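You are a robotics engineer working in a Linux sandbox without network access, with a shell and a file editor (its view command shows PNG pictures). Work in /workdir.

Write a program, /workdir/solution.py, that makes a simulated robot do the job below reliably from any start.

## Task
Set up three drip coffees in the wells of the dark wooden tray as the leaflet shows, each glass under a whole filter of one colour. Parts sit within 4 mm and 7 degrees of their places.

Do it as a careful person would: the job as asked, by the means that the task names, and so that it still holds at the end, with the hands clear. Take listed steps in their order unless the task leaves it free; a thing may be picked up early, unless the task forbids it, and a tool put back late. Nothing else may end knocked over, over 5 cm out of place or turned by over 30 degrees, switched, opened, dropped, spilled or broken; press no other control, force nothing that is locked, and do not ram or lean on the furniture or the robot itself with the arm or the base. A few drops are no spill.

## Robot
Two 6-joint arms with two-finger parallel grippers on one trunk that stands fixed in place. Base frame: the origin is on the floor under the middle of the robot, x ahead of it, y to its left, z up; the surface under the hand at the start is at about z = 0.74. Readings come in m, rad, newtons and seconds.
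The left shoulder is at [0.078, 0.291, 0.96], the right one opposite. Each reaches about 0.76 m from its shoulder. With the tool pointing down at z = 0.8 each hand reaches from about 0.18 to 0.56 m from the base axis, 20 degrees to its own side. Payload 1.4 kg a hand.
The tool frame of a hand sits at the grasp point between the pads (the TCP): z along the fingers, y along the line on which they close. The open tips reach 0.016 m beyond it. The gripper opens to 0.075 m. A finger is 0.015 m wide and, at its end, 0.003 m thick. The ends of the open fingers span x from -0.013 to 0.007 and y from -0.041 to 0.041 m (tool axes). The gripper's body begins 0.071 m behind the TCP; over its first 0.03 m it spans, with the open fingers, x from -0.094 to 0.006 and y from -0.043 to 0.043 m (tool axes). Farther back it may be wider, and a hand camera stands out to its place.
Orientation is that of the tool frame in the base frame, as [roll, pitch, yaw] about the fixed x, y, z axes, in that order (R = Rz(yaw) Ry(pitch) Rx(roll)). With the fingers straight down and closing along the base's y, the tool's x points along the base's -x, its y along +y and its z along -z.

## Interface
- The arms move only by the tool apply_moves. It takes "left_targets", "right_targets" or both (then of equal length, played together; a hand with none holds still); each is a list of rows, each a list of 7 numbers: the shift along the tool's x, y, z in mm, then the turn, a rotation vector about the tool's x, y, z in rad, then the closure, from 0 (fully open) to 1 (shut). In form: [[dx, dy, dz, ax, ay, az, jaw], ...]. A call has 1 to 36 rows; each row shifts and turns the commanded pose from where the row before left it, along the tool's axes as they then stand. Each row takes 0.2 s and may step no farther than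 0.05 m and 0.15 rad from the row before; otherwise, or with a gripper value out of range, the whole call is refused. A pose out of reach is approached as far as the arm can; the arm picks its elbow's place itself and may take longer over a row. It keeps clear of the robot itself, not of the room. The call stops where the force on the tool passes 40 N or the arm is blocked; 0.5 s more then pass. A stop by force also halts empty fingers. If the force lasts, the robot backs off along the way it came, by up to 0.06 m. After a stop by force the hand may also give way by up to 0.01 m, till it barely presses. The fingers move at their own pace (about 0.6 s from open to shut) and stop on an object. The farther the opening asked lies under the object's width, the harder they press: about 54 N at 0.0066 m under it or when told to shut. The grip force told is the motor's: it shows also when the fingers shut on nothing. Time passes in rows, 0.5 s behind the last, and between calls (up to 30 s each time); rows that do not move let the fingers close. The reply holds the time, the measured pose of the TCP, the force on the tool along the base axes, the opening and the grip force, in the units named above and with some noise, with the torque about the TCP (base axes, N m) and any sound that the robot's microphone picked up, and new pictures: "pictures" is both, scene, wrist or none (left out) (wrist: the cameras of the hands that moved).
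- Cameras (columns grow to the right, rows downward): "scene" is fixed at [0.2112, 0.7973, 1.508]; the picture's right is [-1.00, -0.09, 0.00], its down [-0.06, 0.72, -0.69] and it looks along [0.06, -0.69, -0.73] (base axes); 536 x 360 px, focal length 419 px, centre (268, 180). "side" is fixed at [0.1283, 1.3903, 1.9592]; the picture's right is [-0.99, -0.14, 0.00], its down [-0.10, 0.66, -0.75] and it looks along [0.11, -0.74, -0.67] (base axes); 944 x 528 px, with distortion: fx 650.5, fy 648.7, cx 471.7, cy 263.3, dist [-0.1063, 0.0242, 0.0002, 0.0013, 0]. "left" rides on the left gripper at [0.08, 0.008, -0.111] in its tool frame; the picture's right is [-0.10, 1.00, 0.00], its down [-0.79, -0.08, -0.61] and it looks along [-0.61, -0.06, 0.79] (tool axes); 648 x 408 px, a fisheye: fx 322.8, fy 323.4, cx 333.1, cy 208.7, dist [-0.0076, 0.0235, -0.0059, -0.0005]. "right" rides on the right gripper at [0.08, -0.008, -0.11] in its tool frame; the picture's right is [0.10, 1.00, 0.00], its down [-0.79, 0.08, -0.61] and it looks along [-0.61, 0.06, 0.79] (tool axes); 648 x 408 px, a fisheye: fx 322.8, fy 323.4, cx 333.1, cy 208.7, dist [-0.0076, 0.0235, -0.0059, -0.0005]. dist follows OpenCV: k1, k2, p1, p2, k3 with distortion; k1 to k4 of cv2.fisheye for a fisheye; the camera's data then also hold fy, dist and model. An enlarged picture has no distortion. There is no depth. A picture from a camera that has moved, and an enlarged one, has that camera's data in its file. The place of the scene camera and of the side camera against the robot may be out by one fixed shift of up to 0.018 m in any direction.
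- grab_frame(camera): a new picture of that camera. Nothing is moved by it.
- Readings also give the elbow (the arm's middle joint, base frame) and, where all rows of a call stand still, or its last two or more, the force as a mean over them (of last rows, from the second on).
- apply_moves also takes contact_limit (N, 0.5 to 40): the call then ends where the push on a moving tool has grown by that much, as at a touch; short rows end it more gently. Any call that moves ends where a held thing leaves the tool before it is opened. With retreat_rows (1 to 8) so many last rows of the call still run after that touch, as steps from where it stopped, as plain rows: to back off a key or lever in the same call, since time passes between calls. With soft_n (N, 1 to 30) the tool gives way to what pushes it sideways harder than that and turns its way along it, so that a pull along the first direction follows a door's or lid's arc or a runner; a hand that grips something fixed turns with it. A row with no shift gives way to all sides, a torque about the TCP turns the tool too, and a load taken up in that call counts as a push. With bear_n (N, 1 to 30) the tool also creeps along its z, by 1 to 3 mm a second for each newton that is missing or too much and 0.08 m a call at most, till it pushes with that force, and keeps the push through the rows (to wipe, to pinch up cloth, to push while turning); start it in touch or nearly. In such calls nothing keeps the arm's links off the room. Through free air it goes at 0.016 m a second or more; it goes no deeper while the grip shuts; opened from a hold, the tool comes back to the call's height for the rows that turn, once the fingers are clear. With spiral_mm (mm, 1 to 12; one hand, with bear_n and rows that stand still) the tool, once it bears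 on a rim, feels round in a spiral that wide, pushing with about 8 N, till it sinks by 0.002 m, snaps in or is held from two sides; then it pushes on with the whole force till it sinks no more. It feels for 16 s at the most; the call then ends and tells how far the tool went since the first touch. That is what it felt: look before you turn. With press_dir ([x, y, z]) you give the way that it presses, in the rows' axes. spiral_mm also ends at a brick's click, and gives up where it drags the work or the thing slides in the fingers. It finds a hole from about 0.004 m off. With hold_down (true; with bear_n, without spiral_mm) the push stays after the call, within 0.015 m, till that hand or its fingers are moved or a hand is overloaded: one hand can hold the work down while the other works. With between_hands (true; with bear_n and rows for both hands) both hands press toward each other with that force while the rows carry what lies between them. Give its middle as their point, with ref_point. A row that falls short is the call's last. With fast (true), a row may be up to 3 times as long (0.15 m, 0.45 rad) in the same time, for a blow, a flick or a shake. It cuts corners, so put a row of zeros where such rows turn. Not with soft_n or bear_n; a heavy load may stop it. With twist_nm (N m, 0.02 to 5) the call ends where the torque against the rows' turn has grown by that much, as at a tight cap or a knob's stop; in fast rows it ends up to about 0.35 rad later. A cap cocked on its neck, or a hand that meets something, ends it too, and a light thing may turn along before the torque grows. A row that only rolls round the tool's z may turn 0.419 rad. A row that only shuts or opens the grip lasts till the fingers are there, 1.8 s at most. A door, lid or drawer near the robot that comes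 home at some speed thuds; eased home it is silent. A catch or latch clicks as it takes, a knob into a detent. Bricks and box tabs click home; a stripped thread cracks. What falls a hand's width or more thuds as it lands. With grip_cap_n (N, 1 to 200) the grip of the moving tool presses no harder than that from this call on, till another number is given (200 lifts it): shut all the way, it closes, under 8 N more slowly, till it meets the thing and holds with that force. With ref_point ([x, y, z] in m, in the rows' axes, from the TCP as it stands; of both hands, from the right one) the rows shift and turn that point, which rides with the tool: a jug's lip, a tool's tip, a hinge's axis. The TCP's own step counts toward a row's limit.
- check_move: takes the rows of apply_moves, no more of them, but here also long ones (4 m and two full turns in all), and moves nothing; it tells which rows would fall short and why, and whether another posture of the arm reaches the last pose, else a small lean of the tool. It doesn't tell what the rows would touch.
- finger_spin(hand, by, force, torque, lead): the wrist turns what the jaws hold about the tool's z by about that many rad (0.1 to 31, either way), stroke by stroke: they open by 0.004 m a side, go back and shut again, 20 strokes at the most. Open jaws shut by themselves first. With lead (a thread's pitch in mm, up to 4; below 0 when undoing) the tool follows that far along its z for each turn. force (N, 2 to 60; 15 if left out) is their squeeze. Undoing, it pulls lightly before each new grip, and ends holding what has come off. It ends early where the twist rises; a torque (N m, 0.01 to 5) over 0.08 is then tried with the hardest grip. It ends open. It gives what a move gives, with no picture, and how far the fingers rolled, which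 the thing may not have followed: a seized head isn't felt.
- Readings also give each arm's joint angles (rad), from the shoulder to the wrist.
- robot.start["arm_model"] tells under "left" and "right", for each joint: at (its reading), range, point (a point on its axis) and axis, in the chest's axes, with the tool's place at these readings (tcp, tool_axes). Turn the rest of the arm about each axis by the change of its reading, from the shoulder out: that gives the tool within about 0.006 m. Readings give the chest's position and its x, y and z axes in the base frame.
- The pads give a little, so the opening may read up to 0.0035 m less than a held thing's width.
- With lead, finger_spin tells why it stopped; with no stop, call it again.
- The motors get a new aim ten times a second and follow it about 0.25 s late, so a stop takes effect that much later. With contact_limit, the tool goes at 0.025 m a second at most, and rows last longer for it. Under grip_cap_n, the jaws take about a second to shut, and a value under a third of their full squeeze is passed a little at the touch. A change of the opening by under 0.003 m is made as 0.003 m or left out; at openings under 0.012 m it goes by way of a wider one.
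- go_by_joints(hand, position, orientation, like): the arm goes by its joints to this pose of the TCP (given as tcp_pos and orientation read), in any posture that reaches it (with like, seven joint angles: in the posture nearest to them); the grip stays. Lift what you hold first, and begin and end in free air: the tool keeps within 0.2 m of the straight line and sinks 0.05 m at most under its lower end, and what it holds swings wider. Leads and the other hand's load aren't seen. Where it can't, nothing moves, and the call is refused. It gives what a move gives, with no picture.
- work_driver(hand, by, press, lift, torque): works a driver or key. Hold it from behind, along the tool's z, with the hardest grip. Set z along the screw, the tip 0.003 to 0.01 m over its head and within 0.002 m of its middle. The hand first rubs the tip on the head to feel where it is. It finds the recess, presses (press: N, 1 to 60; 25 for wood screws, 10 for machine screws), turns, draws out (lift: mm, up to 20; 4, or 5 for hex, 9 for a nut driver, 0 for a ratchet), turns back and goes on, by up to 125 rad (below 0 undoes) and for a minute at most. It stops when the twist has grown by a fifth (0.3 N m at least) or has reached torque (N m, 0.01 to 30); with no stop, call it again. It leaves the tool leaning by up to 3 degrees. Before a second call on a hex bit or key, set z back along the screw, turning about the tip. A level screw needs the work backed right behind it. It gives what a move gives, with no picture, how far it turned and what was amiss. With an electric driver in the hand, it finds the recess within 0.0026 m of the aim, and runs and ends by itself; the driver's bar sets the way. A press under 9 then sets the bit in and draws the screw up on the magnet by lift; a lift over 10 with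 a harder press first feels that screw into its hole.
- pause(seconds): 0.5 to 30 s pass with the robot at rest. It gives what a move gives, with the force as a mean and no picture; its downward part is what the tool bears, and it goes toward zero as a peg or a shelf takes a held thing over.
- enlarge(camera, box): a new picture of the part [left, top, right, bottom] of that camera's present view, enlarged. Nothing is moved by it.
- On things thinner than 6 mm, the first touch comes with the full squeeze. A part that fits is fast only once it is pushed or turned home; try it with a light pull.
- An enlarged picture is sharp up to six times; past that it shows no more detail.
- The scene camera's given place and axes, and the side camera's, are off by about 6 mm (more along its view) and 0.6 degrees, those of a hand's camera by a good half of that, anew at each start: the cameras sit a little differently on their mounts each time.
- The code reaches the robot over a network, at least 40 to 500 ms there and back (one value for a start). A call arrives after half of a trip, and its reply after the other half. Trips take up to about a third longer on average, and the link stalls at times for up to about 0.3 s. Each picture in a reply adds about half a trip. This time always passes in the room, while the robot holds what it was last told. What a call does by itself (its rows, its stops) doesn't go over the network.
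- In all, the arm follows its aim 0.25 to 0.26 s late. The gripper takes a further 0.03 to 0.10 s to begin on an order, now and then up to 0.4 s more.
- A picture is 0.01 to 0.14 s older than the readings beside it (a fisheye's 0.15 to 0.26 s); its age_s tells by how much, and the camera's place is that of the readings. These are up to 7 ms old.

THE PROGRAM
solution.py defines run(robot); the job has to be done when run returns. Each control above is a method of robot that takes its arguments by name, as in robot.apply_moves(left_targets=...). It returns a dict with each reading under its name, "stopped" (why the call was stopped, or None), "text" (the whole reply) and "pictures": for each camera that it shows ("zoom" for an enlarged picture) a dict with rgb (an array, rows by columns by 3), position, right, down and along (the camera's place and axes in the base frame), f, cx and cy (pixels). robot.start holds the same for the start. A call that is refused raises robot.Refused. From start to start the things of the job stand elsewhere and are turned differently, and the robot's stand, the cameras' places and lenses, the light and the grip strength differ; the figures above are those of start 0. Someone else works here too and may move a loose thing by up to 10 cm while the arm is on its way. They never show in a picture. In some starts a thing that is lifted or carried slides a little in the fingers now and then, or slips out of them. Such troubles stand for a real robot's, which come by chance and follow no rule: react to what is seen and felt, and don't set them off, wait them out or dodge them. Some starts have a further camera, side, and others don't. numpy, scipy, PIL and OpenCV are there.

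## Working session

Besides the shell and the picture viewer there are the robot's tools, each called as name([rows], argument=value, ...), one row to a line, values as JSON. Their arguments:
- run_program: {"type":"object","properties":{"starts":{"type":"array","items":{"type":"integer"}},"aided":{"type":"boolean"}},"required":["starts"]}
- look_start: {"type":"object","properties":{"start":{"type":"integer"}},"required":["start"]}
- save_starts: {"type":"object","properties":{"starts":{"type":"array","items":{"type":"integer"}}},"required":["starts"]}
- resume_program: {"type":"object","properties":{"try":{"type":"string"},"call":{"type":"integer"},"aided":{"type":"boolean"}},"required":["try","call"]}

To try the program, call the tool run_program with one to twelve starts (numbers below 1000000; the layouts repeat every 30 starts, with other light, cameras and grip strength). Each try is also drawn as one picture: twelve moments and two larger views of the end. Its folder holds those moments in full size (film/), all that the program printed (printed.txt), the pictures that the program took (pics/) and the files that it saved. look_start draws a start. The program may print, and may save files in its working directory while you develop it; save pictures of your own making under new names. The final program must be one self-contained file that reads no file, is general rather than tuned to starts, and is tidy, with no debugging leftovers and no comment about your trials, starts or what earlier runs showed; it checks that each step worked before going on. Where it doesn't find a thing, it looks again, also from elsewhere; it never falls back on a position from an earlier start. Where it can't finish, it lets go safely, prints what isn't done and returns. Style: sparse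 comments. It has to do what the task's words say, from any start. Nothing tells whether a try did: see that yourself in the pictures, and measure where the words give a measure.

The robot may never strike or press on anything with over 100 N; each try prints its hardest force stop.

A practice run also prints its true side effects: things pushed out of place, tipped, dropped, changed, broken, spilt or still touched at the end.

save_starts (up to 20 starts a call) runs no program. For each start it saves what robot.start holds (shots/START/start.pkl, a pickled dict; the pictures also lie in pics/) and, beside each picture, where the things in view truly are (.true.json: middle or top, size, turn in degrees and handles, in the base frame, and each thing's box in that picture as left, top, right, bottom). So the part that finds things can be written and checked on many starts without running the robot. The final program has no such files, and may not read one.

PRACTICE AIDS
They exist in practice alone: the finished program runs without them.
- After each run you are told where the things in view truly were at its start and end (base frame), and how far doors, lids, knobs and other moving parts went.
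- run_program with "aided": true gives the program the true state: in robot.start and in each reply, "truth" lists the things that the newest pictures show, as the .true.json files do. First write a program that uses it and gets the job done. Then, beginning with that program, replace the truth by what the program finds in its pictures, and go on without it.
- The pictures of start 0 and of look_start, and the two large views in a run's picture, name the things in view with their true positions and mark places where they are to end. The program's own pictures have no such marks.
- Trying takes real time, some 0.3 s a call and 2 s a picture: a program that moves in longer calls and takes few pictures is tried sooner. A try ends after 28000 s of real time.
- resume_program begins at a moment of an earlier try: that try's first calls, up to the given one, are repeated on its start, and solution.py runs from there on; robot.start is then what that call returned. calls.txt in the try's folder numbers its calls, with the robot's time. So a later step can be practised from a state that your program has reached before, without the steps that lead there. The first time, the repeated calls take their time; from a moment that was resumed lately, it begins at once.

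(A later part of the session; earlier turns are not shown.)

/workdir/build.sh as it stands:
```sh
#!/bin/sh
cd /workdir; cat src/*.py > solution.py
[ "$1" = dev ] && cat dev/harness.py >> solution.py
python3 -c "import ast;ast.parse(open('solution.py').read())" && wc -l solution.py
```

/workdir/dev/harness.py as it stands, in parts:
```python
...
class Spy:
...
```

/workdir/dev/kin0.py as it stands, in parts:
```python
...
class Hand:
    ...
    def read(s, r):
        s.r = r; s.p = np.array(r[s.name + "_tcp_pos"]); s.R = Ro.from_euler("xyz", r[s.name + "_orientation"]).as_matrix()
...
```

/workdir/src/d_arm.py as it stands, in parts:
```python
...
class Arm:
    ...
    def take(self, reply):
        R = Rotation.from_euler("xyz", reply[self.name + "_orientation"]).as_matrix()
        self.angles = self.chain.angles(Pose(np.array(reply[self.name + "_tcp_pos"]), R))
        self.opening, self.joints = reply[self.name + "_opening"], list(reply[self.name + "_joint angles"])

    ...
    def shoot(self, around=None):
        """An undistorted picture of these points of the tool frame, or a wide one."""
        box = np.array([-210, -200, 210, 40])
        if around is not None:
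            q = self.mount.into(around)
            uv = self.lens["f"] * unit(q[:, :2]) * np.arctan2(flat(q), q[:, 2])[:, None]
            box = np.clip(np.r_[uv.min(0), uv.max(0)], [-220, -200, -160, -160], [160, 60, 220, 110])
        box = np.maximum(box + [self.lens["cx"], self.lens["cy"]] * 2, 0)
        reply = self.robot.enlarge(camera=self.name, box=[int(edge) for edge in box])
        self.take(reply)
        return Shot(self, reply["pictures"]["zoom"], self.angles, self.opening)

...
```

```bash
cd /workdir; cat src/e_world.py src/f_plan.py
```

```text
# ---------------------------------------------------------------- what is where

RAIL = 0.024
MARKS = {"glass": [(29.3, 77), (24.5, 20)], "plate": [(41, 8), (31, 15.4)], "chamber": [(26.5, 56), (29.5, 56)],
         "press": [(24.5, 3)], "lid": [(31, 7)], "tray": [(27.3, 18)]}  # the clearest circles, in mm


class Part:
    def __init__(self, belief, kind, colour):
        self.belief, self.kind, self.colour, self.shape = belief, kind, colour, SHAPES[kind]
        self.index = belief.add(np.zeros(4))
        self.standing = False  # its place is known and no hand holds it
        self.slot = None  # which coffee it has become part of
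        self.merit = 0.0  # how clearly it has been seen there
        self.slant = np.eye(3)

    def __str__(self):
        return f"{self.colour} {self.kind}"

    def pose_in(self, x):
        return Pose(x[self.index[:3]], self.slant @ rot(UP * x[self.index[3]]))

    @property
    def pose(self):
        return self.pose_in(self.belief.x)

    def put(self, p, sigma, yaw=0.0, z_sigma=0.0003):
        self.belief.forget(self.index, [*p, yaw], [sigma, sigma, z_sigma, 0.2 * (self.kind == "tray")])
        self.standing, self.slant = True, np.eye(3)

    def loosen(self, sigma):
        self.belief.P[self.index[:2], self.index[:2]] += sigma ** 2


class World:
    GOOD = 0.5

    def __init__(self, belief):
        self.belief = belief
        self.tray = Part(belief, "tray", "wooden")
        self.parts = [Part(belief, kind, "clear" if kind == "glass" else colour)
                      for kind in KINDS for colour in COLOURS]

    def standing(self):
        return [part for part in [self.tray] + self.parts if part.standing]

    def missing(self):
        return [part for part in [self.tray] + self.parts if not part.standing]

    def start_over(self, arms):
        """Drops all findings, but keeps the arms' errors as first guesses."""
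        self.belief.P[:] = 0
        for arm in arms:
            self.belief.P[arm.index, arm.index] = np.r_[arm.STEADY, arm.PASSING] ** 2
            self.belief.x[arm.index[6:]] = 0
        for part in self.standing():
            part.standing = False

    def aim_view(self, view, shot, subject=None, centre=None):
        """Sets the view's camera as now believed, and all that may hide the subject."""
        arm = shot.arm
        tool = arm.tool_at(shot.angles, self.belief.x)
        view.camera = tool @ arm.mount
        view.blockers = [(Fingers(shot.opening), tool)]
        if arm.load not in (None, subject):
            view.blockers.append((arm.load.shape, tool @ arm.grip))
        if centre is not None:
            sight = unit(centre - view.camera.p)
            for part in self.standing():
                pose = part.pose
                miss = np.linalg.norm(np.cross(pose.p - view.camera.p, sight))
                if part is not subject and miss < part.shape.radius + subject.shape.radius + 0.06:
                    view.blockers.append((part.shape, pose))

    def misfit(self, shot, part, seen):
        arm = shot.arm
        return (lambda x: arm.tool_at(shot.angles, x) @ arm.mount @ seen - part.pose_in(x)), np.r_[arm.index, part.index]

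    def track(self, view, shot, part, slack=(0.001, 0.02)):
        """Fits a part about where it is believed to be."""
        pose = part.pose
        self.aim_view(view, shot, part, pose.p)
        _, H = self.belief.slope(*self.misfit(shot, part, view.camera.inv() @ pose), self.belief.x)
        fit = view.fit(part.shape, pose, H @ self.belief.P @ H.T + spread(np.repeat(slack, 3)))
        if fit is None or fit.share < 0.2 or fit.quality < self.GOOD:
            return None
        return fit

    def absorb(self, view, shot, part, fit, limit=30):
        sight = fit.pose.p - view.camera.p
        doubt = 0.002 + 0.25 * np.linalg.norm(sight) / (view.f * part.shape.radius)
        floor = block_diag(np.outer(sight, sight) * doubt ** 2 + spread([0.0002] * 3), spread([0.004 + doubt] * 3))
        noise = 1.5 ** 2 * np.eye(6) + fit.grasp @ floor @ fit.grasp.T
        return self.belief.update(*self.misfit(shot, part, view.camera.inv() @ fit.pose), fit.grasp, noise, limit)

    def in_sight(self, view, shot, part):
        """What share of a part's outline the view should show."""
        pose = part.pose
        self.aim_view(view, shot)
        reach = np.linalg.norm(pose.p - view.camera.p)
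        if view.f / reach < 600 or not view.framed(pose.p, -view.f * part.shape.radius / reach):
            return 0.0
        self.aim_view(view, shot, part, pose.p)
        return view.outline(part.shape, pose)[3]

    def digest(self, shot, search=False, skip=None):
        """Takes in a picture; gives its view and the things that it confirms."""
        shot.arm.arrive(shot.angles)
        view = View(shot.picture, None)
        self.aim_view(view, shot)
        confirmed, doubted = [], []
        for part in sorted(self.standing(), key=lambda part: np.linalg.norm(part.pose.p - view.camera.p)):
            share = self.in_sight(view, shot, part) if part is not skip else 0.0
            if share > 0.25:
                fit = self.track(view, shot, part)
                alike = fit and (part.slot is not None or part is self.tray or share < 0.6
                                 or colour_of(view, part.kind, fit.pose) == part.colour)
                if alike and self.absorb(view, shot, part, fit):
                    confirmed.append(part)
                    part.merit = max(part.merit, fit.quality * fit.share)
                elif share > 0.7:
                    doubted.append(part)
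        for part in doubted:
            part.merit = 0.0
        if search:
            self.search(view, shot, confirmed)
        self.aim_view(view, shot)
        return view, confirmed

    def guesses(self, view, shot):
        """What each circle in the picture could be, as (kind, pose, prior)."""
        self.aim_view(view, shot)
        eye, level = view.camera.p, TABLE + 0.02
        arm = shot.arm
        _, H = self.belief.slope(lambda x: arm.tool_at(shot.angles, x) @ arm.mount - view.camera, arm.index,
                                 self.belief.x)
        turn = (H @ self.belief.P @ H.T)[3:, 3:]
        for centre, radius in view.circles(level):
            row = np.r_[UP, np.cross(centre - eye, UP)] @ H
            slack = 0.012 + 2.5 * np.sqrt(row @ self.belief.P @ row)
            for kind, marks in MARKS.items():
                for r, z in np.array(marks) * MM:
                    p = eye + (centre - eye) * r / radius - UP * z
                    if -slack < p[2] - TABLE < slack + RAIL * (kind != "tray"):
                        sight = (p - eye) * 0.03
                        prior = block_diag(np.outer(sight, sight) + spread([0.0015] * 3), turn + spread([0.02] * 3))
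                        yield kind, upright(p), prior

    def search(self, view, shot, confirmed):
        """Looks all over a picture for the things that it has not confirmed."""
        found, wells = [], []
        for kind, guess, prior in self.guesses(view, shot):
            if kind == "tray":
                wells.append((guess, prior))
            elif not self.covered(view, guess.p + UP * SHAPES[kind].height / 2, confirmed):
                fit = colour_of(view, kind, guess) and view.fit(SHAPES[kind], guess, prior)
                colour = fit and colour_of(view, kind, fit.pose)
                if colour and fit.share > 0.6 and fit.quality > self.GOOD + 0.05:
                    found.append((kind, colour, fit))
        for well, prior in wells if self.tray not in confirmed else ():
            for other, _ in wells:
                step = other.p - well.p
                if abs(flat(step) / Tray.pitch - 1) < 0.12 and abs(step[1]) > abs(step[0]):
                    guess = upright(well.p, np.arctan2(step[1], step[0]) % np.pi)
                    fit = view.fit(self.tray.shape, guess, prior + spread([0] * 5, 0.03))
                    if fit and fit.share > 0.55 and fit.quality > self.GOOD + 0.1:
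                        found.append(("tray", self.tray.colour, fit))
        camera = view.camera
        for kind, colour, fit in sorted(found, key=lambda entry: -entry[2].quality):
            self.aim_view(view, shot)
            fit.pose = view.camera @ camera.inv() @ fit.pose
            if kind == "tray" or not self.covered(view, fit.pose.p + UP * SHAPES[kind].height / 2, confirmed):
                part = self.identify(kind, colour, fit, confirmed)
                if part and self.settle(view, shot, part, fit):
                    confirmed.append(part)

    @staticmethod
    def covered(view, point, parts):
        return any(part.kind != "tray" and np.linalg.norm(np.cross(
            part.pose.p + UP * part.shape.height / 2 - view.camera.p, unit(point - view.camera.p))) < 0.022
            for part in parts)

    def identify(self, kind, colour, fit, confirmed):
        """Which thing a new sighting is: one that stood about there, or one that is not where it was."""
        alike = [part for part in [self.tray] + self.parts if (part.kind, part.colour) == (kind, colour)
                 and part.slot is None and part not in confirmed]
        alike.sort(key=lambda part: flat(part.pose.p - fit.pose.p))
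        near = [part for part in alike if part.standing and flat(part.pose.p - fit.pose.p) < 0.04]
        lost = [part for part in alike if not part.standing or part.merit == 0]
        weak = [part for part in alike if part.merit + 0.1 < fit.quality * fit.share]
        return next(iter(near + lost + weak), None)

    def settle(self, view, shot, part, fit):
        """Stands a part where it was seen, on what bears it there."""
        before = self.belief.x.copy(), self.belief.P.copy(), part.standing
        levels = [RAIL, 0.0] if part.kind == "plate" else [0.0]
        if part is not self.tray and self.tray.standing:
            if (np.abs(self.tray.pose.into(fit.pose.p)[:2]) < Tray.half).all():
                levels = [Tray.height]
        for level in levels:
            part.put([*fit.pose.p[:2], TABLE + level], 0.1, np.arctan2(fit.pose.R[1, 0], fit.pose.R[0, 0]))
            if self.absorb(view, shot, part, fit, 20):
                part.merit = fit.quality * fit.share
                return True
        self.belief.x, self.belief.P, part.standing = before
        return False


# ---------------------------------------------------------------- where a hand fits

@dataclass
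class Handling:
    """Heights are over the part's own foot."""
    opening: float  # to go over it
    width: float  # as read while it is held
    tips: float  # height of the fingertips
    touch: float  # where the pads bear, over the fingertips
    seat: float  # over the foot of what it rests on
    depth: float  # how far it sinks into that


HANDLING = {kind: Handling(*np.array(sizes) * MM) for kind, sizes in {
    "glass": (75, 59, 57, 14, 12, 6),
    "plate": (75, 62, 10.5, 3.5, 72, 6),
    "chamber": (75, 56.5, 36, 13, 7.6, 8),
    "press": (36, 11, 21, 7, 22, 34),
    "lid": (38, 14, 15, 7, 49.8, 6)}.items()}
TILTS = np.array([0.1, 0.2, 0.3, 0.4, 0.5, 0.6, 0.7, 0.8, 0.9, 1.0])
TURNS = np.linspace(-1.4, 1.4, 15)
HOVER = 0.035


def grasp_at(kind, p, heading, tilt):
    """The tool's place and axes that put the part's axis through the middle of the pads."""
    handling, R = HANDLING[kind], tool_rot(heading, tilt)
    end, h = 10.6 * MM, handling.touch
    far = np.minimum(h / np.tan(tilt), end * np.cos(tilt) + (h - end * np.sin(tilt)) * np.tan(0.72 - tilt))
    middle = (far - h * np.tan(tilt)) / 2
    corner = p + UP * handling.tips - np.cross(R[..., 1], UP) * np.asarray(middle)[..., None]
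    return corner - R @ (np.array([6.5, 0, 16]) * MM), R


def hand_points(opening):
    """Points on the fingers, and on the rest of the hand, in the tool frame."""
    gap = opening / 2 / MM
    fingers = [(x, side * y, z) for z, thick in ((16, 3), (2, 5.5), (-12, 8), (-30, 16)) for side in (1, -1)
               for x in (7, 0.45 * z - 6, 0.9 * z - 19) for y in (gap, gap + thick)]
    rest = [(x, side * y, -52) for x in (7, -25, -60, -94) for y in (gap, gap + 24) for side in (1, -1)]
    rest += [(x, y, z) for x in (7, -44, -94) for y in (-45, 0, 45) for z in (-71, -101)]
    rest += [(x, y, z) for x, z in ((40, -125), (72, -125), (86, -142), (102, -129), (89, -111)) for y in (-20, 0, 20)]
    rest += [(x, y, z) for x in (-9, -130) for y in (-32, 0, 32) for z in (-136, -170, -205, -240)]
    return np.array(fingers) * MM, np.array(rest) * MM


def clearance(points, posts):
    """The least distance of each set of points from the posts (x, y, radius, top) and the robot's stand."""
    aside = np.hypot(points[..., :1] - posts[:, 0], points[..., 1:2] - posts[:, 1]) - posts[:, 2]
    above = points[..., 2:] - posts[:, 3]
    apart = np.where((aside > 0) & (above > 0), np.hypot(aside, above), np.maximum(aside, above))
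    stand = np.max([points[..., 0] - 0.155, np.abs(points[..., 1]) - 0.39, points[..., 2] - 0.9], axis=0)
    return np.minimum(apart.min(-1, initial=1.0), stand).min(-1)


def post(kind, p):
    return [*p[:2], SHAPES[kind].radius, p[2] + SHAPES[kind].height]


def site_costs(arm, kind, p, opening, posts, backed):
    """How awkward it is to hold a part at p, for each tilt and turn; and the headings of the turns."""
    headings = arm.chain.swing(p) + TURNS
    tcp, R = grasp_at(kind, p, headings[None], TILTS[:, None])
    cost = 0.4 * TURNS ** 2 + 0 * tcp[..., 0]
    for rise, least in ((0.0, 0.002), (HOVER + HANDLING[kind].depth * (p[2] > TABLE + 0.05), 0.0)):
        angles, spare = arm.solve(tcp + UP * rise, R)
        free = (angles > arm.chain.low + 0.06).all(-1) & (angles < arm.chain.high - 0.06).all(-1)
        cost += np.where(free & (spare > least), np.maximum(1 - spare / 0.02, 0) ** 2, np.inf)
    ok = np.isfinite(cost)
    fingers, rest = (tcp[ok][:, None] + points @ R[ok].transpose(0, 2, 1) for points in hand_points(opening))
    beside = posts[(flat(posts - np.r_[p, 0]) > 0.015) & (posts[:, 3] > p[2] + 0.006)]
    room = np.min([clearance(fingers, beside), clearance(rest, posts), rest[..., 2].min(-1) - TABLE], axis=0)
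    if backed:  # the leaflet may rise just behind it
        behind = p[0] + SHAPES[kind].radius + 0.025 + 0.25 * (rest[..., 2] - TABLE)
        room = np.minimum(room, (behind - rest[..., 0]).min(-1))
    cost[ok] += np.where(room > 0.003, 4 * np.maximum(1 - room / 0.022, 0) ** 2, np.inf)
    return cost, headings


@dataclass
class Move:
    cost: float
    part: Part = None
    arm: Arm = None
    tilt: float = 0.0
    pick: float = 0.0  # headings
    place: float = 0.0
    slot: int = None  # the coffee that it goes to, or else
    spot: np.ndarray = None  # a place on the table


class Planner:
    FAIR = 4.0

    def __init__(self, world, arms):
        self.world, self.arms = world, arms
        self.stacks = [[], [], []]
        footprints = [part.pose.out(ring(0.012, 0, 8)[0]) for part in world.standing()]
        self.ground = ConvexHull(np.vstack(footprints)[:, :2]).equations
        plates = np.array([part.pose.p for part in world.standing() if part.pose.p[2] > TABLE + RAIL - 0.002])
        along = unit(plates[plates[:, 0].argmax()] - plates[plates[:, 0].argmin()]) if len(plates) else None
        self.rail = [[*(p + along * step)[:2], 0.024, TABLE + RAIL]
                     for p in plates for step in np.linspace(-0.06, 0.06, 5)]

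    def seat(self, slot, kind):
        """Where the foot of this part of a coffee belongs."""
        level = KINDS.index(kind)
        below = level - 1 - (kind == "lid")
        if level == 0:
            base = self.world.tray.pose.out(np.array([(1 - slot) * Tray.pitch, 0, 0]))
        elif below < len(self.stacks[slot]):
            base = self.stacks[slot][below].pose.p
        else:
            base = self.seat(slot, KINDS[below])
        return base + UP * HANDLING[kind].seat

    def posts(self, without=None, built=0, loose=True):
        """All that stands about; `built` adds so many layers of the coffees ahead of time."""
        tray = self.world.tray.pose
        posts = [[*tray.out(np.array([x, y, 0]))[:2], 0.036, TABLE + Tray.height]
                 for x in np.linspace(-0.155, 0.155, 7) for y in (-0.028, 0.028)] + self.rail
        posts += [post(kind, self.seat(slot, kind)) for slot in range(3) for kind in KINDS[:built]]
        posts += [post(part.kind, part.pose.p) for part in self.world.parts if part.standing and part is not without
                  and (part.slot is not None or loose and KINDS.index(part.kind) >= built - 1)]
        return np.array(posts)

    def costs(self, arm, kind, p, posts, picking):
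        """The least cost for each tilt, and the heading that has it."""
        handling = HANDLING[kind]
        backed = p[0] > self.world.tray.pose.p[0] + 0.08 and p[2] < TABLE + 0.01
        opening = handling.opening if picking else min(handling.width + 0.012, Arm.WIDEST)
        cost, headings = site_costs(arm, kind, p, opening, posts, backed)
        fine = not picking and p[2] > TABLE + 0.005
        bias = (TILTS - 0.3) ** 2 * (12 if fine else 3)
        return cost.min(1) + np.where(fine & (TILTS > 0.75), np.inf, bias), headings[cost.argmin(1)]

    def between(self, part, start, end, posts, **goal):
        best = Move(np.inf)
        for arm in self.arms:
            if max(flat(start - arm.chain.base), flat(end - arm.chain.base)) < 0.76:
                pick, picks = self.costs(arm, part.kind, start, posts, True)
                place, places = self.costs(arm, part.kind, end, posts, False)
                k = np.argmin(pick + place)
                if pick[k] + place[k] < best.cost:
                    best = Move(pick[k] + place[k], part, arm, TILTS[k], picks[k], places[k], **goal)
        return best

    def direct(self, part, slot):
        return self.between(part, part.pose.p, self.seat(slot, part.kind), self.posts(part), slot=slot)

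    def aside(self, part, slot):
        """A move to a free spot of the table from where the part can reach its coffee when its turn comes."""
        now, later = self.posts(part), self.posts(part, KINDS.index(part.kind) + 1)
        start, seat, tray = part.pose.p, self.seat(slot, part.kind), self.world.tray.pose.p
        spots = np.array([(x, y, TABLE) for x in np.arange(0.24, tray[0] + 0.08, 0.015)
                          for y in np.arange(-0.55, 0.55, 0.015)])
        spots = spots[(spots[:, :2] @ self.ground[:, :2].T + self.ground[:, 2] < 0).all(1)]
        room = clearance(spots[:, None] - UP, np.vstack([now, post(part.kind, start)])) - part.shape.radius
        cramped = 4 * np.maximum(1 - room / 0.04, 0) ** 2
        order = np.argsort(cramped + flat(spots - start) + 2 * flat(spots - seat))
        best, tried = Move(np.inf), []
        for k in order[room[order] > 0.012]:
            if len(tried) < 40 and all(flat(spots[k] - other) > 0.035 for other in tried):
                tried.append(spots[k])
                move = self.between(part, start, spots[k], now, spot=spots[k])
                move.cost += cramped[k]
                if move.cost < best.cost:
                    move.cost += self.between(part, spots[k], seat, later).cost
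                    best = min(best, move, key=lambda move: move.cost)
        return best

    def slots_for(self, part):
        if part.kind != "glass":
            return [COLOURS.index(part.colour)]
        return [slot for slot in range(3) if not self.stacks[slot]]

    def pick_cost(self, part, posts):
        return min(self.costs(arm, part.kind, part.pose.p, posts, True)[0].min() for arm in self.arms)

    def choose(self, tasks):
        """The next move for these (part, slot) pairs; it first saves any part that would be walled in."""
        move = min((self.direct(*task) for task in tasks), key=lambda move: move.cost)
        if move.cost > self.FAIR:
            relay = min((self.aside(*task) for task in tasks), key=lambda move: move.cost)
            if relay.cost + 1.5 < move.cost:
                return relay
        if move.part is None:
            return move
        fixed = self.posts(loose=False)
        after = np.vstack([fixed, post(move.part.kind, self.seat(move.slot, move.part.kind))])
        for part in self.world.parts:
            if part.standing and part.slot is None and part is not move.part:
                cost = self.pick_cost(part, after)
                if cost > self.FAIR and cost > self.pick_cost(part, fixed) + 1.5:
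                    rescue = self.aside(part, self.slots_for(part)[0])
                    if rescue.cost < cost + 2:
                        return rescue
        return move
```

```bash
cd /workdir; cat src/g_job.py dev/harness.py dev/lib.py; ls runs; cat tools.py
```

```text
# ---------------------------------------------------------------- the job

SURVEY = [(0.9, 0.36, 0.1), (0.35, 0.26, -0.25), (0.0, 0.36, 0.1), (0.25, 0.45, 0.45), (-0.45, 0.45, 0.45),
          (-0.9, 0.37, 0.1), (-0.7, 0.27, -0.25)]  # outward swing, radius and tilt


def levelled(axis):
    """The least turn that stands this axis upright."""
    return rot(unit(np.cross(axis, UP)) * lean(axis))


class Job:
    def __init__(self, robot):
        self.robot, self.belief = robot, Belief()
        self.arms = [Arm(robot, name, self.belief) for name in ("left", "right")]
        self.world, self.planner = World(self.belief), None

    # -- getting about

    @staticmethod
    def perch(arm, swing, radius, tilt, z=1.0):
        heading = arm.side * swing
        return Pose(np.r_[arm.chain.base[:2] + radius * rot(UP * heading)[:2, 0], z], tool_rot(heading, tilt))

    @staticmethod
    def within_reach(arm, tool):
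        out = rot(UP * arm.chain.swing(tool.p))[:, 0]
        tool = Pose(tool.p + out * max(0.15 - flat(tool.p - arm.chain.base), 0), tool.R)
        for _ in range(6):
            tool = Pose(tool.p - out * max(0.002 - arm.solve(tool.p, tool.R)[1], 0), tool.R)
        return tool

    def route(self, arm, start, goal, height):
        """Up, across at this height, and down."""
        turns = [rot(-UP * arm.chain.swing(end.p)) @ end.R for end in (start, goal)]
        turn = rotvec(turns[1] @ turns[0].T)
        path = [start.raised(z - start.p[2]) for z in np.arange(start.p[2] + 0.02, height, 0.02)]
        count = int(max(flat(goal.p - start.p) / 0.025, np.linalg.norm(turn) / 0.1)) + 1
        for share in np.linspace(0, 1, count + 1):
            p = np.r_[(start.p + share * (goal.p - start.p))[:2], height]
            path.append(Pose(p, rot(UP * arm.chain.swing(p)) @ rot(share * turn) @ turns[0]))
        path += [goal.raised(z - goal.p[2]) for z in np.arange(goal.p[2], height, 0.02)[::-1]]
        return [self.within_reach(arm, tool) for tool in path]

    def travel(self, arm, goal):
        """Goes to a pose in free air, no higher than it takes to clear all things."""
        for other in self.arms:
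            if other is not arm:
                self.park(other)
        start = arm.tool
        points = np.vstack(hand_points(arm.opening))
        if arm.load:
            points = np.vstack([points, arm.grip.out(ring(arm.load.shape.radius, 0, 12)[0])])
        posts = self.planner.posts() if self.planner else np.array([[0.4, 0, 1, TABLE + 0.15]])
        lowest = max(start.p[2], goal.p[2])
        for height in lowest + np.arange(0, max(1.03 - lowest, 0.01), 0.015):
            path = self.route(arm, start, goal, height)
            room = clearance(np.array([tool.out(points) for tool in path]), posts)
            leeway = np.array([min(np.linalg.norm(tool.p - end.p) for end in (start, goal)) for tool in path])
            if (room > np.minimum(0.024, 0.5 * leeway - 0.01)).all():
                break
        arm.follow(path)

    def park(self, arm):
        if not arm.parked:
            arm.parked = True
            others = [other.parked for other in self.arms]
            for other in self.arms:
                other.parked = True
            try:
                self.travel(arm, self.perch(arm, *SURVEY[0]))
            finally:
                for other, parked in zip(self.arms, others):
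                    other.parked = parked and other is not arm
            if arm.adrift:
                arm.anchor()
            arm.parked = True

    # -- finding things

    def survey(self):
        shots = []
        for arm in self.arms:
            self.park(arm)
        for arm in self.arms:
            calibrated = False
            for stop in SURVEY:
                self.travel(arm, self.perch(arm, *stop))
                calibrated = calibrated or arm.calibrate()
                shots.append(arm.shoot())
                self.world.digest(shots[-1], search=True)
            if not calibrated:
                raise Trouble(f"the {arm.name} camera does not make out its fingers")
        self.world.start_over(self.arms)
        for shot in shots:
            self.world.digest(shot, search=True)
        self.hunt(self.world.missing())
        if not self.world.tray.standing:
            raise Trouble("the tray is not to be found")
        self.planner = Planner(self.world, self.arms)

    def vantage(self, arm, spot, turn=0.0):
        reach = flat(spot - arm.chain.base)
        tilt = np.interp(reach, [0.15, 0.4, 0.7], [-0.3, 0.1, 0.5])
        heading = arm.chain.swing(spot) + turn
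        back = rot(UP * heading)[:, 0] * (0.02 + 0.3 * tilt)
        return Pose(np.r_[(spot - back)[:2], 0.97], tool_rot(heading, tilt))

    def hunt(self, parts, spot=None):
        """Looks for these things, first about a spot and then all over the table."""
        grid = [np.array([x, y, TABLE]) for x in (0.27, 0.48, 0.68) for y in np.linspace(-0.5, 0.5, 5)]
        looks = [(p, 0.0) for p in grid]
        if spot is not None:
            looks = [(spot, turn) for turn in (0.0, 0.7, -0.7)] + sorted(looks, key=lambda look: flat(look[0] - spot))
        for p, turn in looks:
            if all(part.standing for part in parts):
                return
            arm = min(self.arms, key=lambda arm: flat(p - arm.chain.base) + 0.05 * arm.parked)
            self.travel(arm, self.vantage(arm, p, turn))
            self.world.digest(arm.shoot(), search=True)

    def close_look(self, arm, part, p, skip=None):
        """Takes in a near picture of what the hand holds and of a part's place."""
        around = [arm.tool.into(p + ring(part.shape.radius + 0.018, z, 12)[0]) for z in (-0.02, part.shape.height)]
        if arm.load:
            around += [arm.grip.out(ring(part.shape.radius + 0.008, z, 12)[0]) for z in (0, part.shape.height)]
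        shot = arm.shoot(np.vstack(around))
        if arm.load:
            self.check_grip(shot)
        return (shot, *self.world.digest(shot, skip=skip))

    # -- handling

    def holds(self, arm):
        return abs(arm.opening - HANDLING[arm.load.kind].width) < 0.005

    def check_grip(self, shot):
        """Measures how the part sits in the fingers."""
        arm = shot.arm
        if not self.holds(arm):
            raise Trouble(f"the {arm.load} has left the fingers")
        view = View(shot.picture, None)
        self.world.aim_view(view, shot, arm.load, (arm.tool @ arm.grip).p)
        about = np.eye(6)
        about[:3, 3:] = -skew(arm.tool.R @ arm.grip.p)
        for shift, turn in ((0.0015, 0.03), (0.005, 0.15), (0.008, 0.3)):
            fit = view.fit(arm.load.shape, arm.tool @ arm.grip, about @ spread([shift] * 3, [turn] * 3) @ about.T)
            if fit and fit.quality > World.GOOD and fit.share > 0.2:
                arm.grip = arm.tool.inv() @ fit.pose
                return True
        return False

    def lower(self, arm, goal, point, height, leeway):
        """Brings a point of the tool frame to this height over its goal, sinking only while it is in line."""
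        target, level, stuck = goal.out(point), None, 0
        for _ in range(70):
            tool = arm.tool
            off = tool.out(point) - target
            left = off[2] - height
            in_line = flat(off) < leeway(off[2]) * (1 + 0.1 * stuck)
            if in_line and left < 0.0008:
                return True
            stuck = stuck + 1 if level is not None and off[2] > level - 0.0005 else 0
            if stuck == 0:
                level = off[2]
            if stuck > 12:
                return False
            sink = min(left, 0.0015 + 0.25 * left, 4 * leeway(off[2])) if in_line or left < 0 else 0.0
            turn = rotvec(goal.R @ tool.R.T)
            R = rot(turn * np.clip(np.linalg.norm(turn) / 0.03, 0.3, 1)) @ tool.R
            arm.nudge(Pose(target + UP * (off[2] - sink) - R @ point, R))
        return False

    def pick(self, move):
        """Takes hold of the part; False if things are not where the plan has them."""
        arm, part, handling = move.arm, move.part, HANDLING[move.part.kind]
        top = part.shape.height - handling.tips

        def goal():
            p = part.pose.out(UP * (handling.tips + handling.touch)) - UP * (handling.tips + handling.touch)
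            return Pose(*grasp_at(part.kind, p, move.pick, move.tilt))

        arm.open_to(handling.opening)
        planned = {thing: thing.pose.p for thing in self.world.standing()}
        self.travel(arm, goal().raised(top + HOVER))
        part.loosen(0.002)
        _, confirmed = self.world.digest(arm.shoot(), search=True)
        if any(flat(thing.pose.p - p) > 0.012 for thing, p in planned.items()):
            return False
        for height in (top + 0.015, top * 0.5 + 0.008):
            arm.straight(self.within_reach(arm, goal().raised(height)))
            part.loosen(0.001)
            if part not in self.close_look(arm, part, part.pose.p)[2]:
                arm.straight(self.within_reach(arm, goal().raised(top + HOVER)))
                self.lose(part)
                return False
        if not self.lower(arm, goal(), np.zeros(3), 0.0, lambda height: 0.001 + 0.1 * max(height, 0)):
            raise Trouble(f"the fingers do not get down to the {part}")
        arm.open_to(0.0, grip_cap_n=20)
        arm.load, arm.grip = part, arm.tool.inv() @ part.pose
        arm.grip.p[1] -= (arm.grip.out(UP * (handling.tips + handling.touch)))[1]
        self.take_out(part)
        if not self.holds(arm):
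            raise Trouble(f"the fingers have missed the {part}")
        arm.straight(self.within_reach(arm, arm.tool.raised(0.02 + handling.depth * (part.pose.p[2] > TABLE + 0.05))))
        if not self.check_grip(arm.shoot(arm.grip.out(np.vstack(
                [ring(part.shape.radius + 0.012, z, 12)[0] for z in (0, part.shape.height)])))):
            print(f"The {part} is hard to make out in the fingers.")
        return True

    def take_out(self, part):
        if part.slot is not None:
            self.planner.stacks[part.slot].remove(part)
        part.standing, part.slot = False, None

    def lose(self, part):
        spot = part.pose.p
        self.take_out(part)
        self.hunt([part], spot)

    def place(self, move):
        arm, part, handling = move.arm, move.part, HANDLING[move.part.kind]
        on_table = move.slot is None
        depth = 0.0 if on_table else handling.depth
        below = [] if on_table else [self.world.tray] + self.planner.stacks[move.slot]

        def seat():
            return move.spot if on_table else self.planner.seat(move.slot, part.kind)

        def goal():
            R = tool_rot(move.place, move.tilt)
            R = levelled(R @ arm.grip.R[:, 2]) @ R
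            return Pose(seat() - R @ arm.grip.p, R)

        def leeway(height):
            return 0.003 if on_table else 0.0007 + 0.15 * max(height - depth - 0.002, 0) + 0.0007 * (height < depth - 0.002)

        self.travel(arm, goal().raised(depth + HOVER))
        for thing in below[-2:]:
            thing.loosen(0.001)
        self.close_look(arm, part, seat())
        arm.straight(self.within_reach(arm, goal().raised(depth + 0.018)))
        self.close_look(arm, part, seat())
        self.lower(arm, goal(), arm.grip.p, depth + 0.006, leeway)
        self.close_look(arm, part, seat())
        self.lower(arm, goal(), arm.grip.p, 0.0, leeway)
        self.let_go(arm, seat())
        shot, view, _ = self.close_look(arm, part, seat(), skip=part)
        fit = self.world.track(view, shot, part, (0.002, 0.08))
        if fit:
            self.world.absorb(view, shot, part, fit)
        if not on_table:
            part.slot = move.slot
            self.planner.stacks[move.slot].append(part)

    def let_go(self, arm, p):
        part, handling = arm.load, HANDLING[arm.load.kind]
        arm.open_to(handling.width + 0.013)
        part.put(p, 0.002)
        arm.load = None
        arm.straight(self.within_reach(arm, arm.tool.raised(part.shape.height - handling.tips + 0.025)), 0.008)

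    def build(self):
        for kind in KINDS:
            for _ in range(12):
                tasks = [(part, slot) for part in self.world.parts if part.kind == kind and part.slot is None
                         and part.standing for slot in self.planner.slots_for(part)
                         if len(self.planner.stacks[slot]) == KINDS.index(kind)]
                move = self.planner.choose(tasks) if tasks else None
                if move is None or move.part is None:
                    break
                if self.pick(move):
                    self.place(move)


def run(robot):
    job = Job(robot)
    try:
        job.survey()
        job.build()
    except Trouble as trouble:
        print("Stopped:", trouble)
    for arm in job.arms:
        job.park(arm)


# ---- dev harness (not part of the program)
import pickle, time, traceback
LOG=open('log.txt','w',buffering=1); SHOTS=[]; TR={}; ROWS=[]
np.set_printoptions(precision=1,suppress=True,linewidth=200,floatmode='fixed')
def log(*a): print('%4d %5.0f'%(Spy.n,Spy.t),*a,file=LOG)
class Spy:
    n=0; t=0; truth=[]
    def __init__(s,r): s.r=r; s.start=r.start; s.Refused=r.Refused
    def __getattr__(s,k):
        def f(**a):
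            rep=getattr(s.r,k)(**a); Spy.n+=1; Spy.t=rep.get('time_s',0); Spy.last=rep
            if k=='enlarge': Spy.truth=rep.get('truth',[])
            if rep.get('stopped'): log('STOPPED',rep['stopped'])
            for l in rep['text'].split('\n'):
                if 'sound' in l.lower() or 'hear' in l.lower(): log('SOUND',l)
            return rep
        return f
def true_of(part,p):
    c=[t for t in Spy.truth if t['name'].split()[-1]==part.kind and t['name'].split()[0] in('coffee',part.colour)]
    if not c: return None
    t=min(c,key=lambda t:flat(np.array(t['centre'])-p)); return np.array([*t['centre'][:2],t['foot_top_z'][0]]),t['tilt']
def wrap(cls,name,before=None,after=None):
    f=getattr(cls,name)
    def g(*a,**k):
        n=Spy.n
        if before: before(*a,**k)
        r=f(*a,**k)
        if after: g.calls=Spy.n-n; after(r,g.calls,*a,**k)
        return r
    setattr(cls,name,g)
def a_digest(r,n,W,shot,search=False,skip=None):
    view,conf=r; arm=shot.arm
    SHOTS.append(dict(n=Spy.n,jpg=cv2.imencode('.png',shot.picture['rgb'])[1],pic={k:v for k,v in shot.picture.items() if k!='rgb'},cam=(view.camera.p,view.camera.R),mount=(arm.mount.p,arm.mount.R),op=shot.opening,hand=arm.name,angles=shot.angles,search=search,
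        parts=[(p.kind,p.colour,p.pose.p,p.pose.R,p in conf,p.slot) for p in W.standing()],load=arm.load and (arm.load.kind,arm.load.colour,arm.grip.p,arm.grip.R),truth=Spy.truth))
    log('  look',len(SHOTS)-1,arm.name[0],'f%d'%view.f,' '.join(p.colour[0]+p.kind[:2] for p in conf))
wrap(World,'digest',after=a_digest)
def a_track(r,n,W,view,shot,part,slack=None):
    if slack or np.linalg.norm(part.pose.p-view.camera.p)<.24 and Job.on: log('     fit',part.colour[0]+part.kind[:2],r and 'q%.2f s%.2f d%s lean%.1f'%(r.quality,r.share,(r.pose.p-part.pose.p)*1e3,np.degrees(lean(r.pose.R[:,2]))))
Job.on=False
wrap(World,'track',after=a_track)
def b_pick(J,m): Job.on=True; log('PICK',m.part,m.arm.name,'tilt %.1f cost %.1f'%(m.tilt,m.cost),'slot',m.slot,'spot',m.spot)
wrap(Job,'pick',before=b_pick,after=lambda r,n,J,m:log(' picked',r,'open %.1f'%(m.arm.opening*1e3)))
wrap(Job,'lower',after=lambda r,n,J,arm,goal,point,h,lee:log('  lower',r,n,'off',(arm.tool.out(point)-goal.out(point))*1e3,'turn',np.degrees(rotvec(arm.tool.R@goal.R.T))))
def a_grip(r,n,J,shot):
    arm=shot.arm; w=arm.tool@arm.grip; log('     grip',r,arm.grip.p*1e3,'lean %.1f'%np.degrees(lean(w.R[:,2])),'axis',np.degrees(arm.grip.R[:2,2]))
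wrap(Job,'check_grip',after=a_grip)
def a_place(r,n,J,m):
    t=true_of(m.part,m.part.pose.p); s=''
    if t and m.slot is not None:
        st=J.planner.stacks[m.slot]; lv=KINDS.index(m.part.kind)
        if lv: b=st[lv-1-(lv==4)]; u=true_of(b,b.pose.p); s='true rel %s est rel %s'%(u and (t[0]-u[0])*1e3,(m.part.pose.p-b.pose.p)*1e3)
    log(' placed',m.part,'truth',t and (t[0]*1e3,t[1]),s)
wrap(Job,'place',after=a_place)
wrap(Arm,'calibrate',after=lambda r,n,a:log('calibrate',a.name,r,a.mount.p*1e3))
wrap(Arm,'nudge',after=lambda r,n,a,t:ROWS.append((Spy.n,a.name,a.chain.angles(a.aim),a.angles,a.angles_for(t),a.tool-t,Spy.last[a.name+'_wrist_force'])))
def a_survey(r,n,J):
    for a in J.arms: e=J.belief.x[a.index]; log(a.name,'dq',np.degrees(e[:6]),'tool',e[6:9]*1e3,np.degrees(e[9:12]),'base',e[12:15]*1e3)
    log('missing',*J.world.missing())
wrap(Job,'survey',after=a_survey)
_run=run
def run(robot):
    t=time.time()
    try: _run(Spy(robot))
    except Exception: log(traceback.format_exc()); print('CRASH',traceback.format_exc()[-400:])
    pickle.dump((SHOTS,ROWS),open('shots.pkl','wb')); print('calls',Spy.n,'sim',Spy.t,'real %.0f'%(time.time()-t))
import sys,glob
sys.path.insert(0,'/workdir')
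from tools import *
for _f in sorted(glob.glob('/workdir/src/*.py')): exec(compile(open(_f).read(),_f,'exec'))
np.set_printoptions(precision=2,suppress=True,linewidth=170)
def draw(v,objs,k=1,im=None,col=(0,255,0)):
    if im is None: im=cv2.resize(v.rgb[:,:,::-1].astype(np.uint8),None,fx=k,fy=k,interpolation=cv2.INTER_CUBIC)
    for s,p in objs:
        for u in v.outline(s,p)[0]: cv2.circle(im,tuple(map(int,(u+.5)*k*16-8)),12,col,-1,cv2.LINE_AA,4)
    return im
003_start5
004_start5
005_start0
006_start5
007_start5
008_start0
008_start12
008_start2
008_start7
009_start3
009_start4
010_start3
010_start8
011_start8
import pickle, json, glob, numpy as np, cv2
def mont(ims, n):
    ims=list(ims)
    h=max(i.shape[0] for i in ims); w=max(i.shape[1] for i in ims)
    ims=[np.pad(i,((0,h-i.shape[0]),(0,w-i.shape[1]),(0,0))) for i in ims]
    while len(ims)%n: ims.append(np.zeros_like(ims[0]))
    return np.vstack([np.hstack(ims[i:i+n]) for i in range(0,len(ims),n)])
def start(i): return pickle.load(open(f'/workdir/shots/{i}/start.pkl','rb'))
def truth(i):
    T=[]
    for f in glob.glob(f'/workdir/shots/{i}/pics/*.true.json'):
        for t in json.load(open(f))['things']:
            if not any(u['name']==t['name'] and np.allclose(u['centre'],t['centre'],atol=.003) for u in T): T.append(t)
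    return T
def plot(series, w=900, h=230, lim=None, title=''):
    im=np.full((h,w,3),255,np.uint8); lo,hi=lim or (min(map(np.min,series)),max(map(np.max,series)))
    Y=lambda y:int(h-10-(y-lo)/(hi-lo+1e-9)*(h-20))
    for y in np.arange(np.ceil(lo),hi,max(1,round((hi-lo)/10))): cv2.line(im,(0,Y(y)),(w,Y(y)),(220,220,220)); cv2.putText(im,'%g'%y,(0,Y(y)),0,.35,(0,0,0))
    for s,c in zip(series,[(0,0,0),(0,0,255),(255,0,0),(0,160,0),(200,0,200),(0,150,200)]):
        P=np.array([(int(20+i*(w-30)/len(s)),Y(y)) for i,y in enumerate(s)]); cv2.polylines(im,[P],False,c,1,cv2.LINE_AA)
        for p in P: cv2.circle(im,tuple(map(int,p)),1,c,-1)
    cv2.putText(im,title,(40,15),0,.5,(0,0,0)); return im
```

```bash
cd /workdir; ls runs/011_start8 runs/010_start8 runs/010_start8/pics | head -60; cat runs/011_start8/calls.txt | head; cat runs/011_start8/log.txt | tail -20; sed -n 1,30p runs/010_start8/calls.txt | cut -c1-200
```

```text
runs/010_start8:
calls.txt
film
film.png
fine.pkl
pics
printed.txt
solution.py

runs/010_start8/pics:
000_left.json
000_left.png
000_right.json
000_right.png
000_scene.json
000_scene.png
000_side.json
000_side.png

runs/011_start8:
calls.txt
film
film.png
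log.txt
pics
printed.txt
shots.pkl
solution.py
1 2.6 s apply_moves
2 3.5 s go_by_joints
3 6.9 s apply_moves
4 7.8 s go_by_joints
5 9.1 s apply_moves
6 9.2 s enlarge
  File "solution.py", line 1301, in run
    job.survey()
    ~~~~~~~~~~^^
  File "solution.py", line 1335, in g
    r=f(*a,**k)
  File "solution.py", line 1111, in survey
    calibrated = calibrated or arm.calibrate()
                               ~~~~~~~~~~~~~^^
  File "solution.py", line 1335, in g
    r=f(*a,**k)
  File "solution.py", line 604, in calibrate
    shot = self.shoot(np.array([[7, -55, -10], [7, 55, -10], [7, 0, -50], [20, 0, 30]]) * MM)
  File "solution.py", line 599, in shoot
    self.take(reply)
    ~~~~~~~~~^^^^^^^
  File "solution.py", line 511, in take
    R = Rotation.from_euler("xyz", reply[self.name + "_orientation"]).as_matrix()
                                   ~~~~~^^^^^^^^^^^^^^^^^^^^^^^^^^^^
KeyError: 'left_orientation'

1 2.0 s apply_moves
2 3.0 s apply_moves
3 4.0 s apply_moves
4 4.9 s apply_moves
5 5.8 s apply_moves
6 6.7 s apply_moves
7 7.5 s apply_moves
8 8.4 s apply_moves
9 9.3 s apply_moves
10 10.2 s apply_moves
11 11.1 s apply_moves
12 11.9 s apply_moves
13 12.8 s apply_moves
14 13.7 s apply_moves
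15 14.6 s apply_moves
16 15.4 s apply_moves
17 16.9 s apply_moves
18 18.2 s apply_moves
19 19.7 s apply_moves
20 20.9 s apply_moves
21 22.2 s apply_moves
22 24.3 s apply_moves
23 25.6 s apply_moves
24 27.1 s apply_moves
25 28.4 s apply_moves
26 29.2 s apply_moves
27 30.1 s apply_moves
28 31.0 s apply_moves
29 31.9 s apply_moves
30 32.7 s apply_moves
```

```bash
cd /workdir; grep -n "enlarge\|truth" runs/008_start0/solution.py runs/009_start3/solution.py runs/007_start5/solution.py runs/006_start5/solution.py | cut -c1-260 | head -30; sed -n 1,25p dev/t_det.py; head -c 900 runs/008_start0/pics/$(ls runs/008_start0/pics | grep zoom | grep json | head -1)
```

```text
runs/008_start0/solution.py:82:    T=robot.start['truth']; rs=np.random.RandomState(int(T[0]['centre'][0]*1000))
runs/008_start0/solution.py:85:        r=robot.enlarge(camera=H.name,box=box); rec(H,tag,r['pictures']['zoom'])
runs/008_start0/solution.py:116:    pickle.dump(dict(views=out,log=log,truth=T,start=robot.start),open('cal.pkl','wb'))
runs/007_start5/solution.py:82:    T=robot.start['truth']
runs/007_start5/solution.py:88:        r=robot.enlarge(camera='scene',box=b); out.append(dict(tag=tag,pic=r['pictures']['zoom'],p=H.p,R=H.R,op=H.r[H.name+'_opening'],truth=r.get('truth')))
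runs/007_start5/solution.py:90:        r=robot.grab_frame(camera=H.name); out.append(dict(tag=tag,pic=r['pictures'][H.name],p=H.p,R=H.R,op=H.r[H.name+'_opening'],truth=r.get('truth')))
runs/007_start5/solution.py:92:            r=robot.enlarge(camera=H.name,box=[173,60,493,262]); out.append(dict(tag=tag+'z',pic=r['pictures']['zoom'],p=H.p,R=H.R,op=H.r[H.name+'_opening'],truth=r.get('truth')))
runs/007_start5/solution.py:101:        H.go(H.cp+UP*.16,H.cR,step=.025,still=3); wr(H,name+'_held'); print([t for t in out[-2]['truth'] if name in t['name'] and t['centre'][2]>.83],H.p)
runs/006_start5/solution.py:86:        r=robot.enlarge(camera='scene',box=b); out.append(dict(pic=r['pictures']['zoom'],p=L.p,R=L.R,op=L.r['left_opening']))
from lib import *
import time
class Rob: pass
B,mounts,X=pickle.load(open('dev/ba2.pkl','rb'))
def report(W,T):
    E=[]
    for t in T:
        k=t['name'].split(); c=[p for p in W.standing() if p.kind==k[-1] and (k[0]=='coffee' or p.colour==k[0])]
        e=min([p.pose.p[:2]-t['centre'][:2] for p in c],key=np.linalg.norm) if c else np.array([np.nan]*2); E.append(e*1e3)
        if not np.linalg.norm(e)<.02: print('   BAD',t['name'],e)
    E=np.array(E); print('  mean',np.nanmean(E,0),'sd',np.nanstd(E,0))
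for st in map(int,sys.argv[1:]):
    D=pickle.load(open(f'runs/008_start{st}/cal.pkl','rb')); r=Rob(); r.start=dict(D['start']); r.start['pictures']=start(st)['pictures']
    b=Belief(); arms={n:Arm(r,n,b) for n in('left','right')}; W=World(b)
    for n,a in arms.items(): a.mount=mounts[st,n]
    for i,d in enumerate([d for d in D['views'] if d['tag']=='wide']):
        a=arms[d['hand']]; t=time.time(); v,c=W.digest(Shot(a,d['pic'],a.chain.angles(Pose(d['p'],d['R'])),d['op']),True)
        print(i,'%.1fs'%(time.time()-t),' '.join(p.colour[0]+p.kind[:2]+'%d'%(p.merit*100) for p in c))
    report(W,D['truth'])
{"position": [0.2136, 0.1678, 1.1323], "right": [0.0984, 0.995, -0.0162], "down": [0.7831, -0.0674, 0.6182], "along": [0.6141, -0.0736, -0.7858], "f": 551.5, "cx": 324.1, "cy": 424.0, "age_s": 0.209}
```

```bash
cd /workdir; python3 - <<'E'
p='src/d_arm.py'; s=open(p).read()
s=s.replace('''        reply = self.robot.enlarge(camera=self.name, box=[int(edge) for edge in box])
        self.take(reply)
''','''        self.take(self.robot.pause(seconds=0.5))
        reply = self.robot.enlarge(camera=self.name, box=[int(edge) for edge in box])
''')
open(p,'w').write(s)
p='dev/harness.py'; s=open(p).read()
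s=s.replace("Spy.t=rep.get('time_s',0); Spy.last=rep","Spy.t=rep.get('time_s',Spy.t); Spy.last=rep")
s=s.replace("if k=='enlarge': Spy.truth=rep.get('truth',[])","if k=='enlarge': Spy.truth=rep.get('truth') or []")
open(p,'w').write(s)
E
./build.sh dev
```

```text
1373 solution.py
```

run_program(starts=[8], aided=true)

```text
start 8: the program ran to its end; ended at 983 s after 782 calls; force stops 0; side effects: none; picture: runs/012_start8/film.png
truly, at the start (base frame, m): coffee tray middle [0.389, 0.073, 0.749], turned -84.0 degrees; coffee glass middle [0.514, 0.327, 0.779], turned 110.0 degrees; red filter plate middle [0.401, 0.439, 0.772], turned -88.0 degrees; red filter chamber middle [0.63, -0.421, 0.768], turned 2.0 degrees; red filter press middle [0.538, 0.163, 0.756], turned -165.0 degrees; red filter lid middle [0.338, -0.374, 0.754], turned 24.0 degrees; coffee glass middle [0.489, 0.572, 0.779], turned -109.0 degrees; gold filter plate middle [0.521, 0.444, 0.772], turned -88.0 degrees; gold filter chamber middle [0.37, -0.21, 0.768], turned -26.0 degrees; gold filter press middle [0.573, -0.198, 0.756], turned -64.0 degrees; gold filter lid middle [0.526, -0.417, 0.754], turned -117.0 degrees; coffee glass middle [0.41, 0.334, 0.779], turned 153.0 degrees; blue filter plate middle [0.281, 0.434, 0.772], turned -88.0 degrees; blue filter chamber middle [0.579, 0.004, 0.768], turned -171.0 degrees; blue filter press middle [0.247, 0.201, 0.756], turned 133.0 degrees; blue filter lid middle [0.579, -0.307, 0.754], turned -123.0 degrees
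truly, at the end (base frame, m): coffee tray middle [0.389, 0.073, 0.749], turned -84.0 degrees; coffee glass middle [0.388, 0.073, 0.79], turned 73.0 degrees; red filter plate middle [0.375, 0.188, 0.831], turned -128.0 degrees; red filter chamber middle [0.375, 0.188, 0.859], turned 72.0 degrees; red filter press middle [0.375, 0.188, 0.869], turned -110.0 degrees; red filter lid middle [0.375, 0.188, 0.895], turned 121.0 degrees; coffee glass middle [0.403, -0.042, 0.79], turned -162.0 degrees; gold filter plate middle [0.388, 0.074, 0.831], turned -138.0 degrees; gold filter chamber middle [0.389, 0.076, 0.859], turned 10.0 degrees; gold filter press middle [0.389, 0.077, 0.869], turned -14.0 degrees; gold filter lid middle [0.389, 0.076, 0.895], turned -65.0 degrees; coffee glass middle [0.376, 0.187, 0.79], turned 128.0 degrees; blue filter plate middle [0.402, -0.042, 0.831], turned -174.0 degrees; blue filter chamber middle [0.402, -0.043, 0.859], turned -164.0 degrees; blue filter press middle [0.401, -0.044, 0.869], turned 100.0 degrees; blue filter lid middle [0.401, -0.043, 0.895], turned -84.0 degrees
calls 782 sim 982.5 real 642
```

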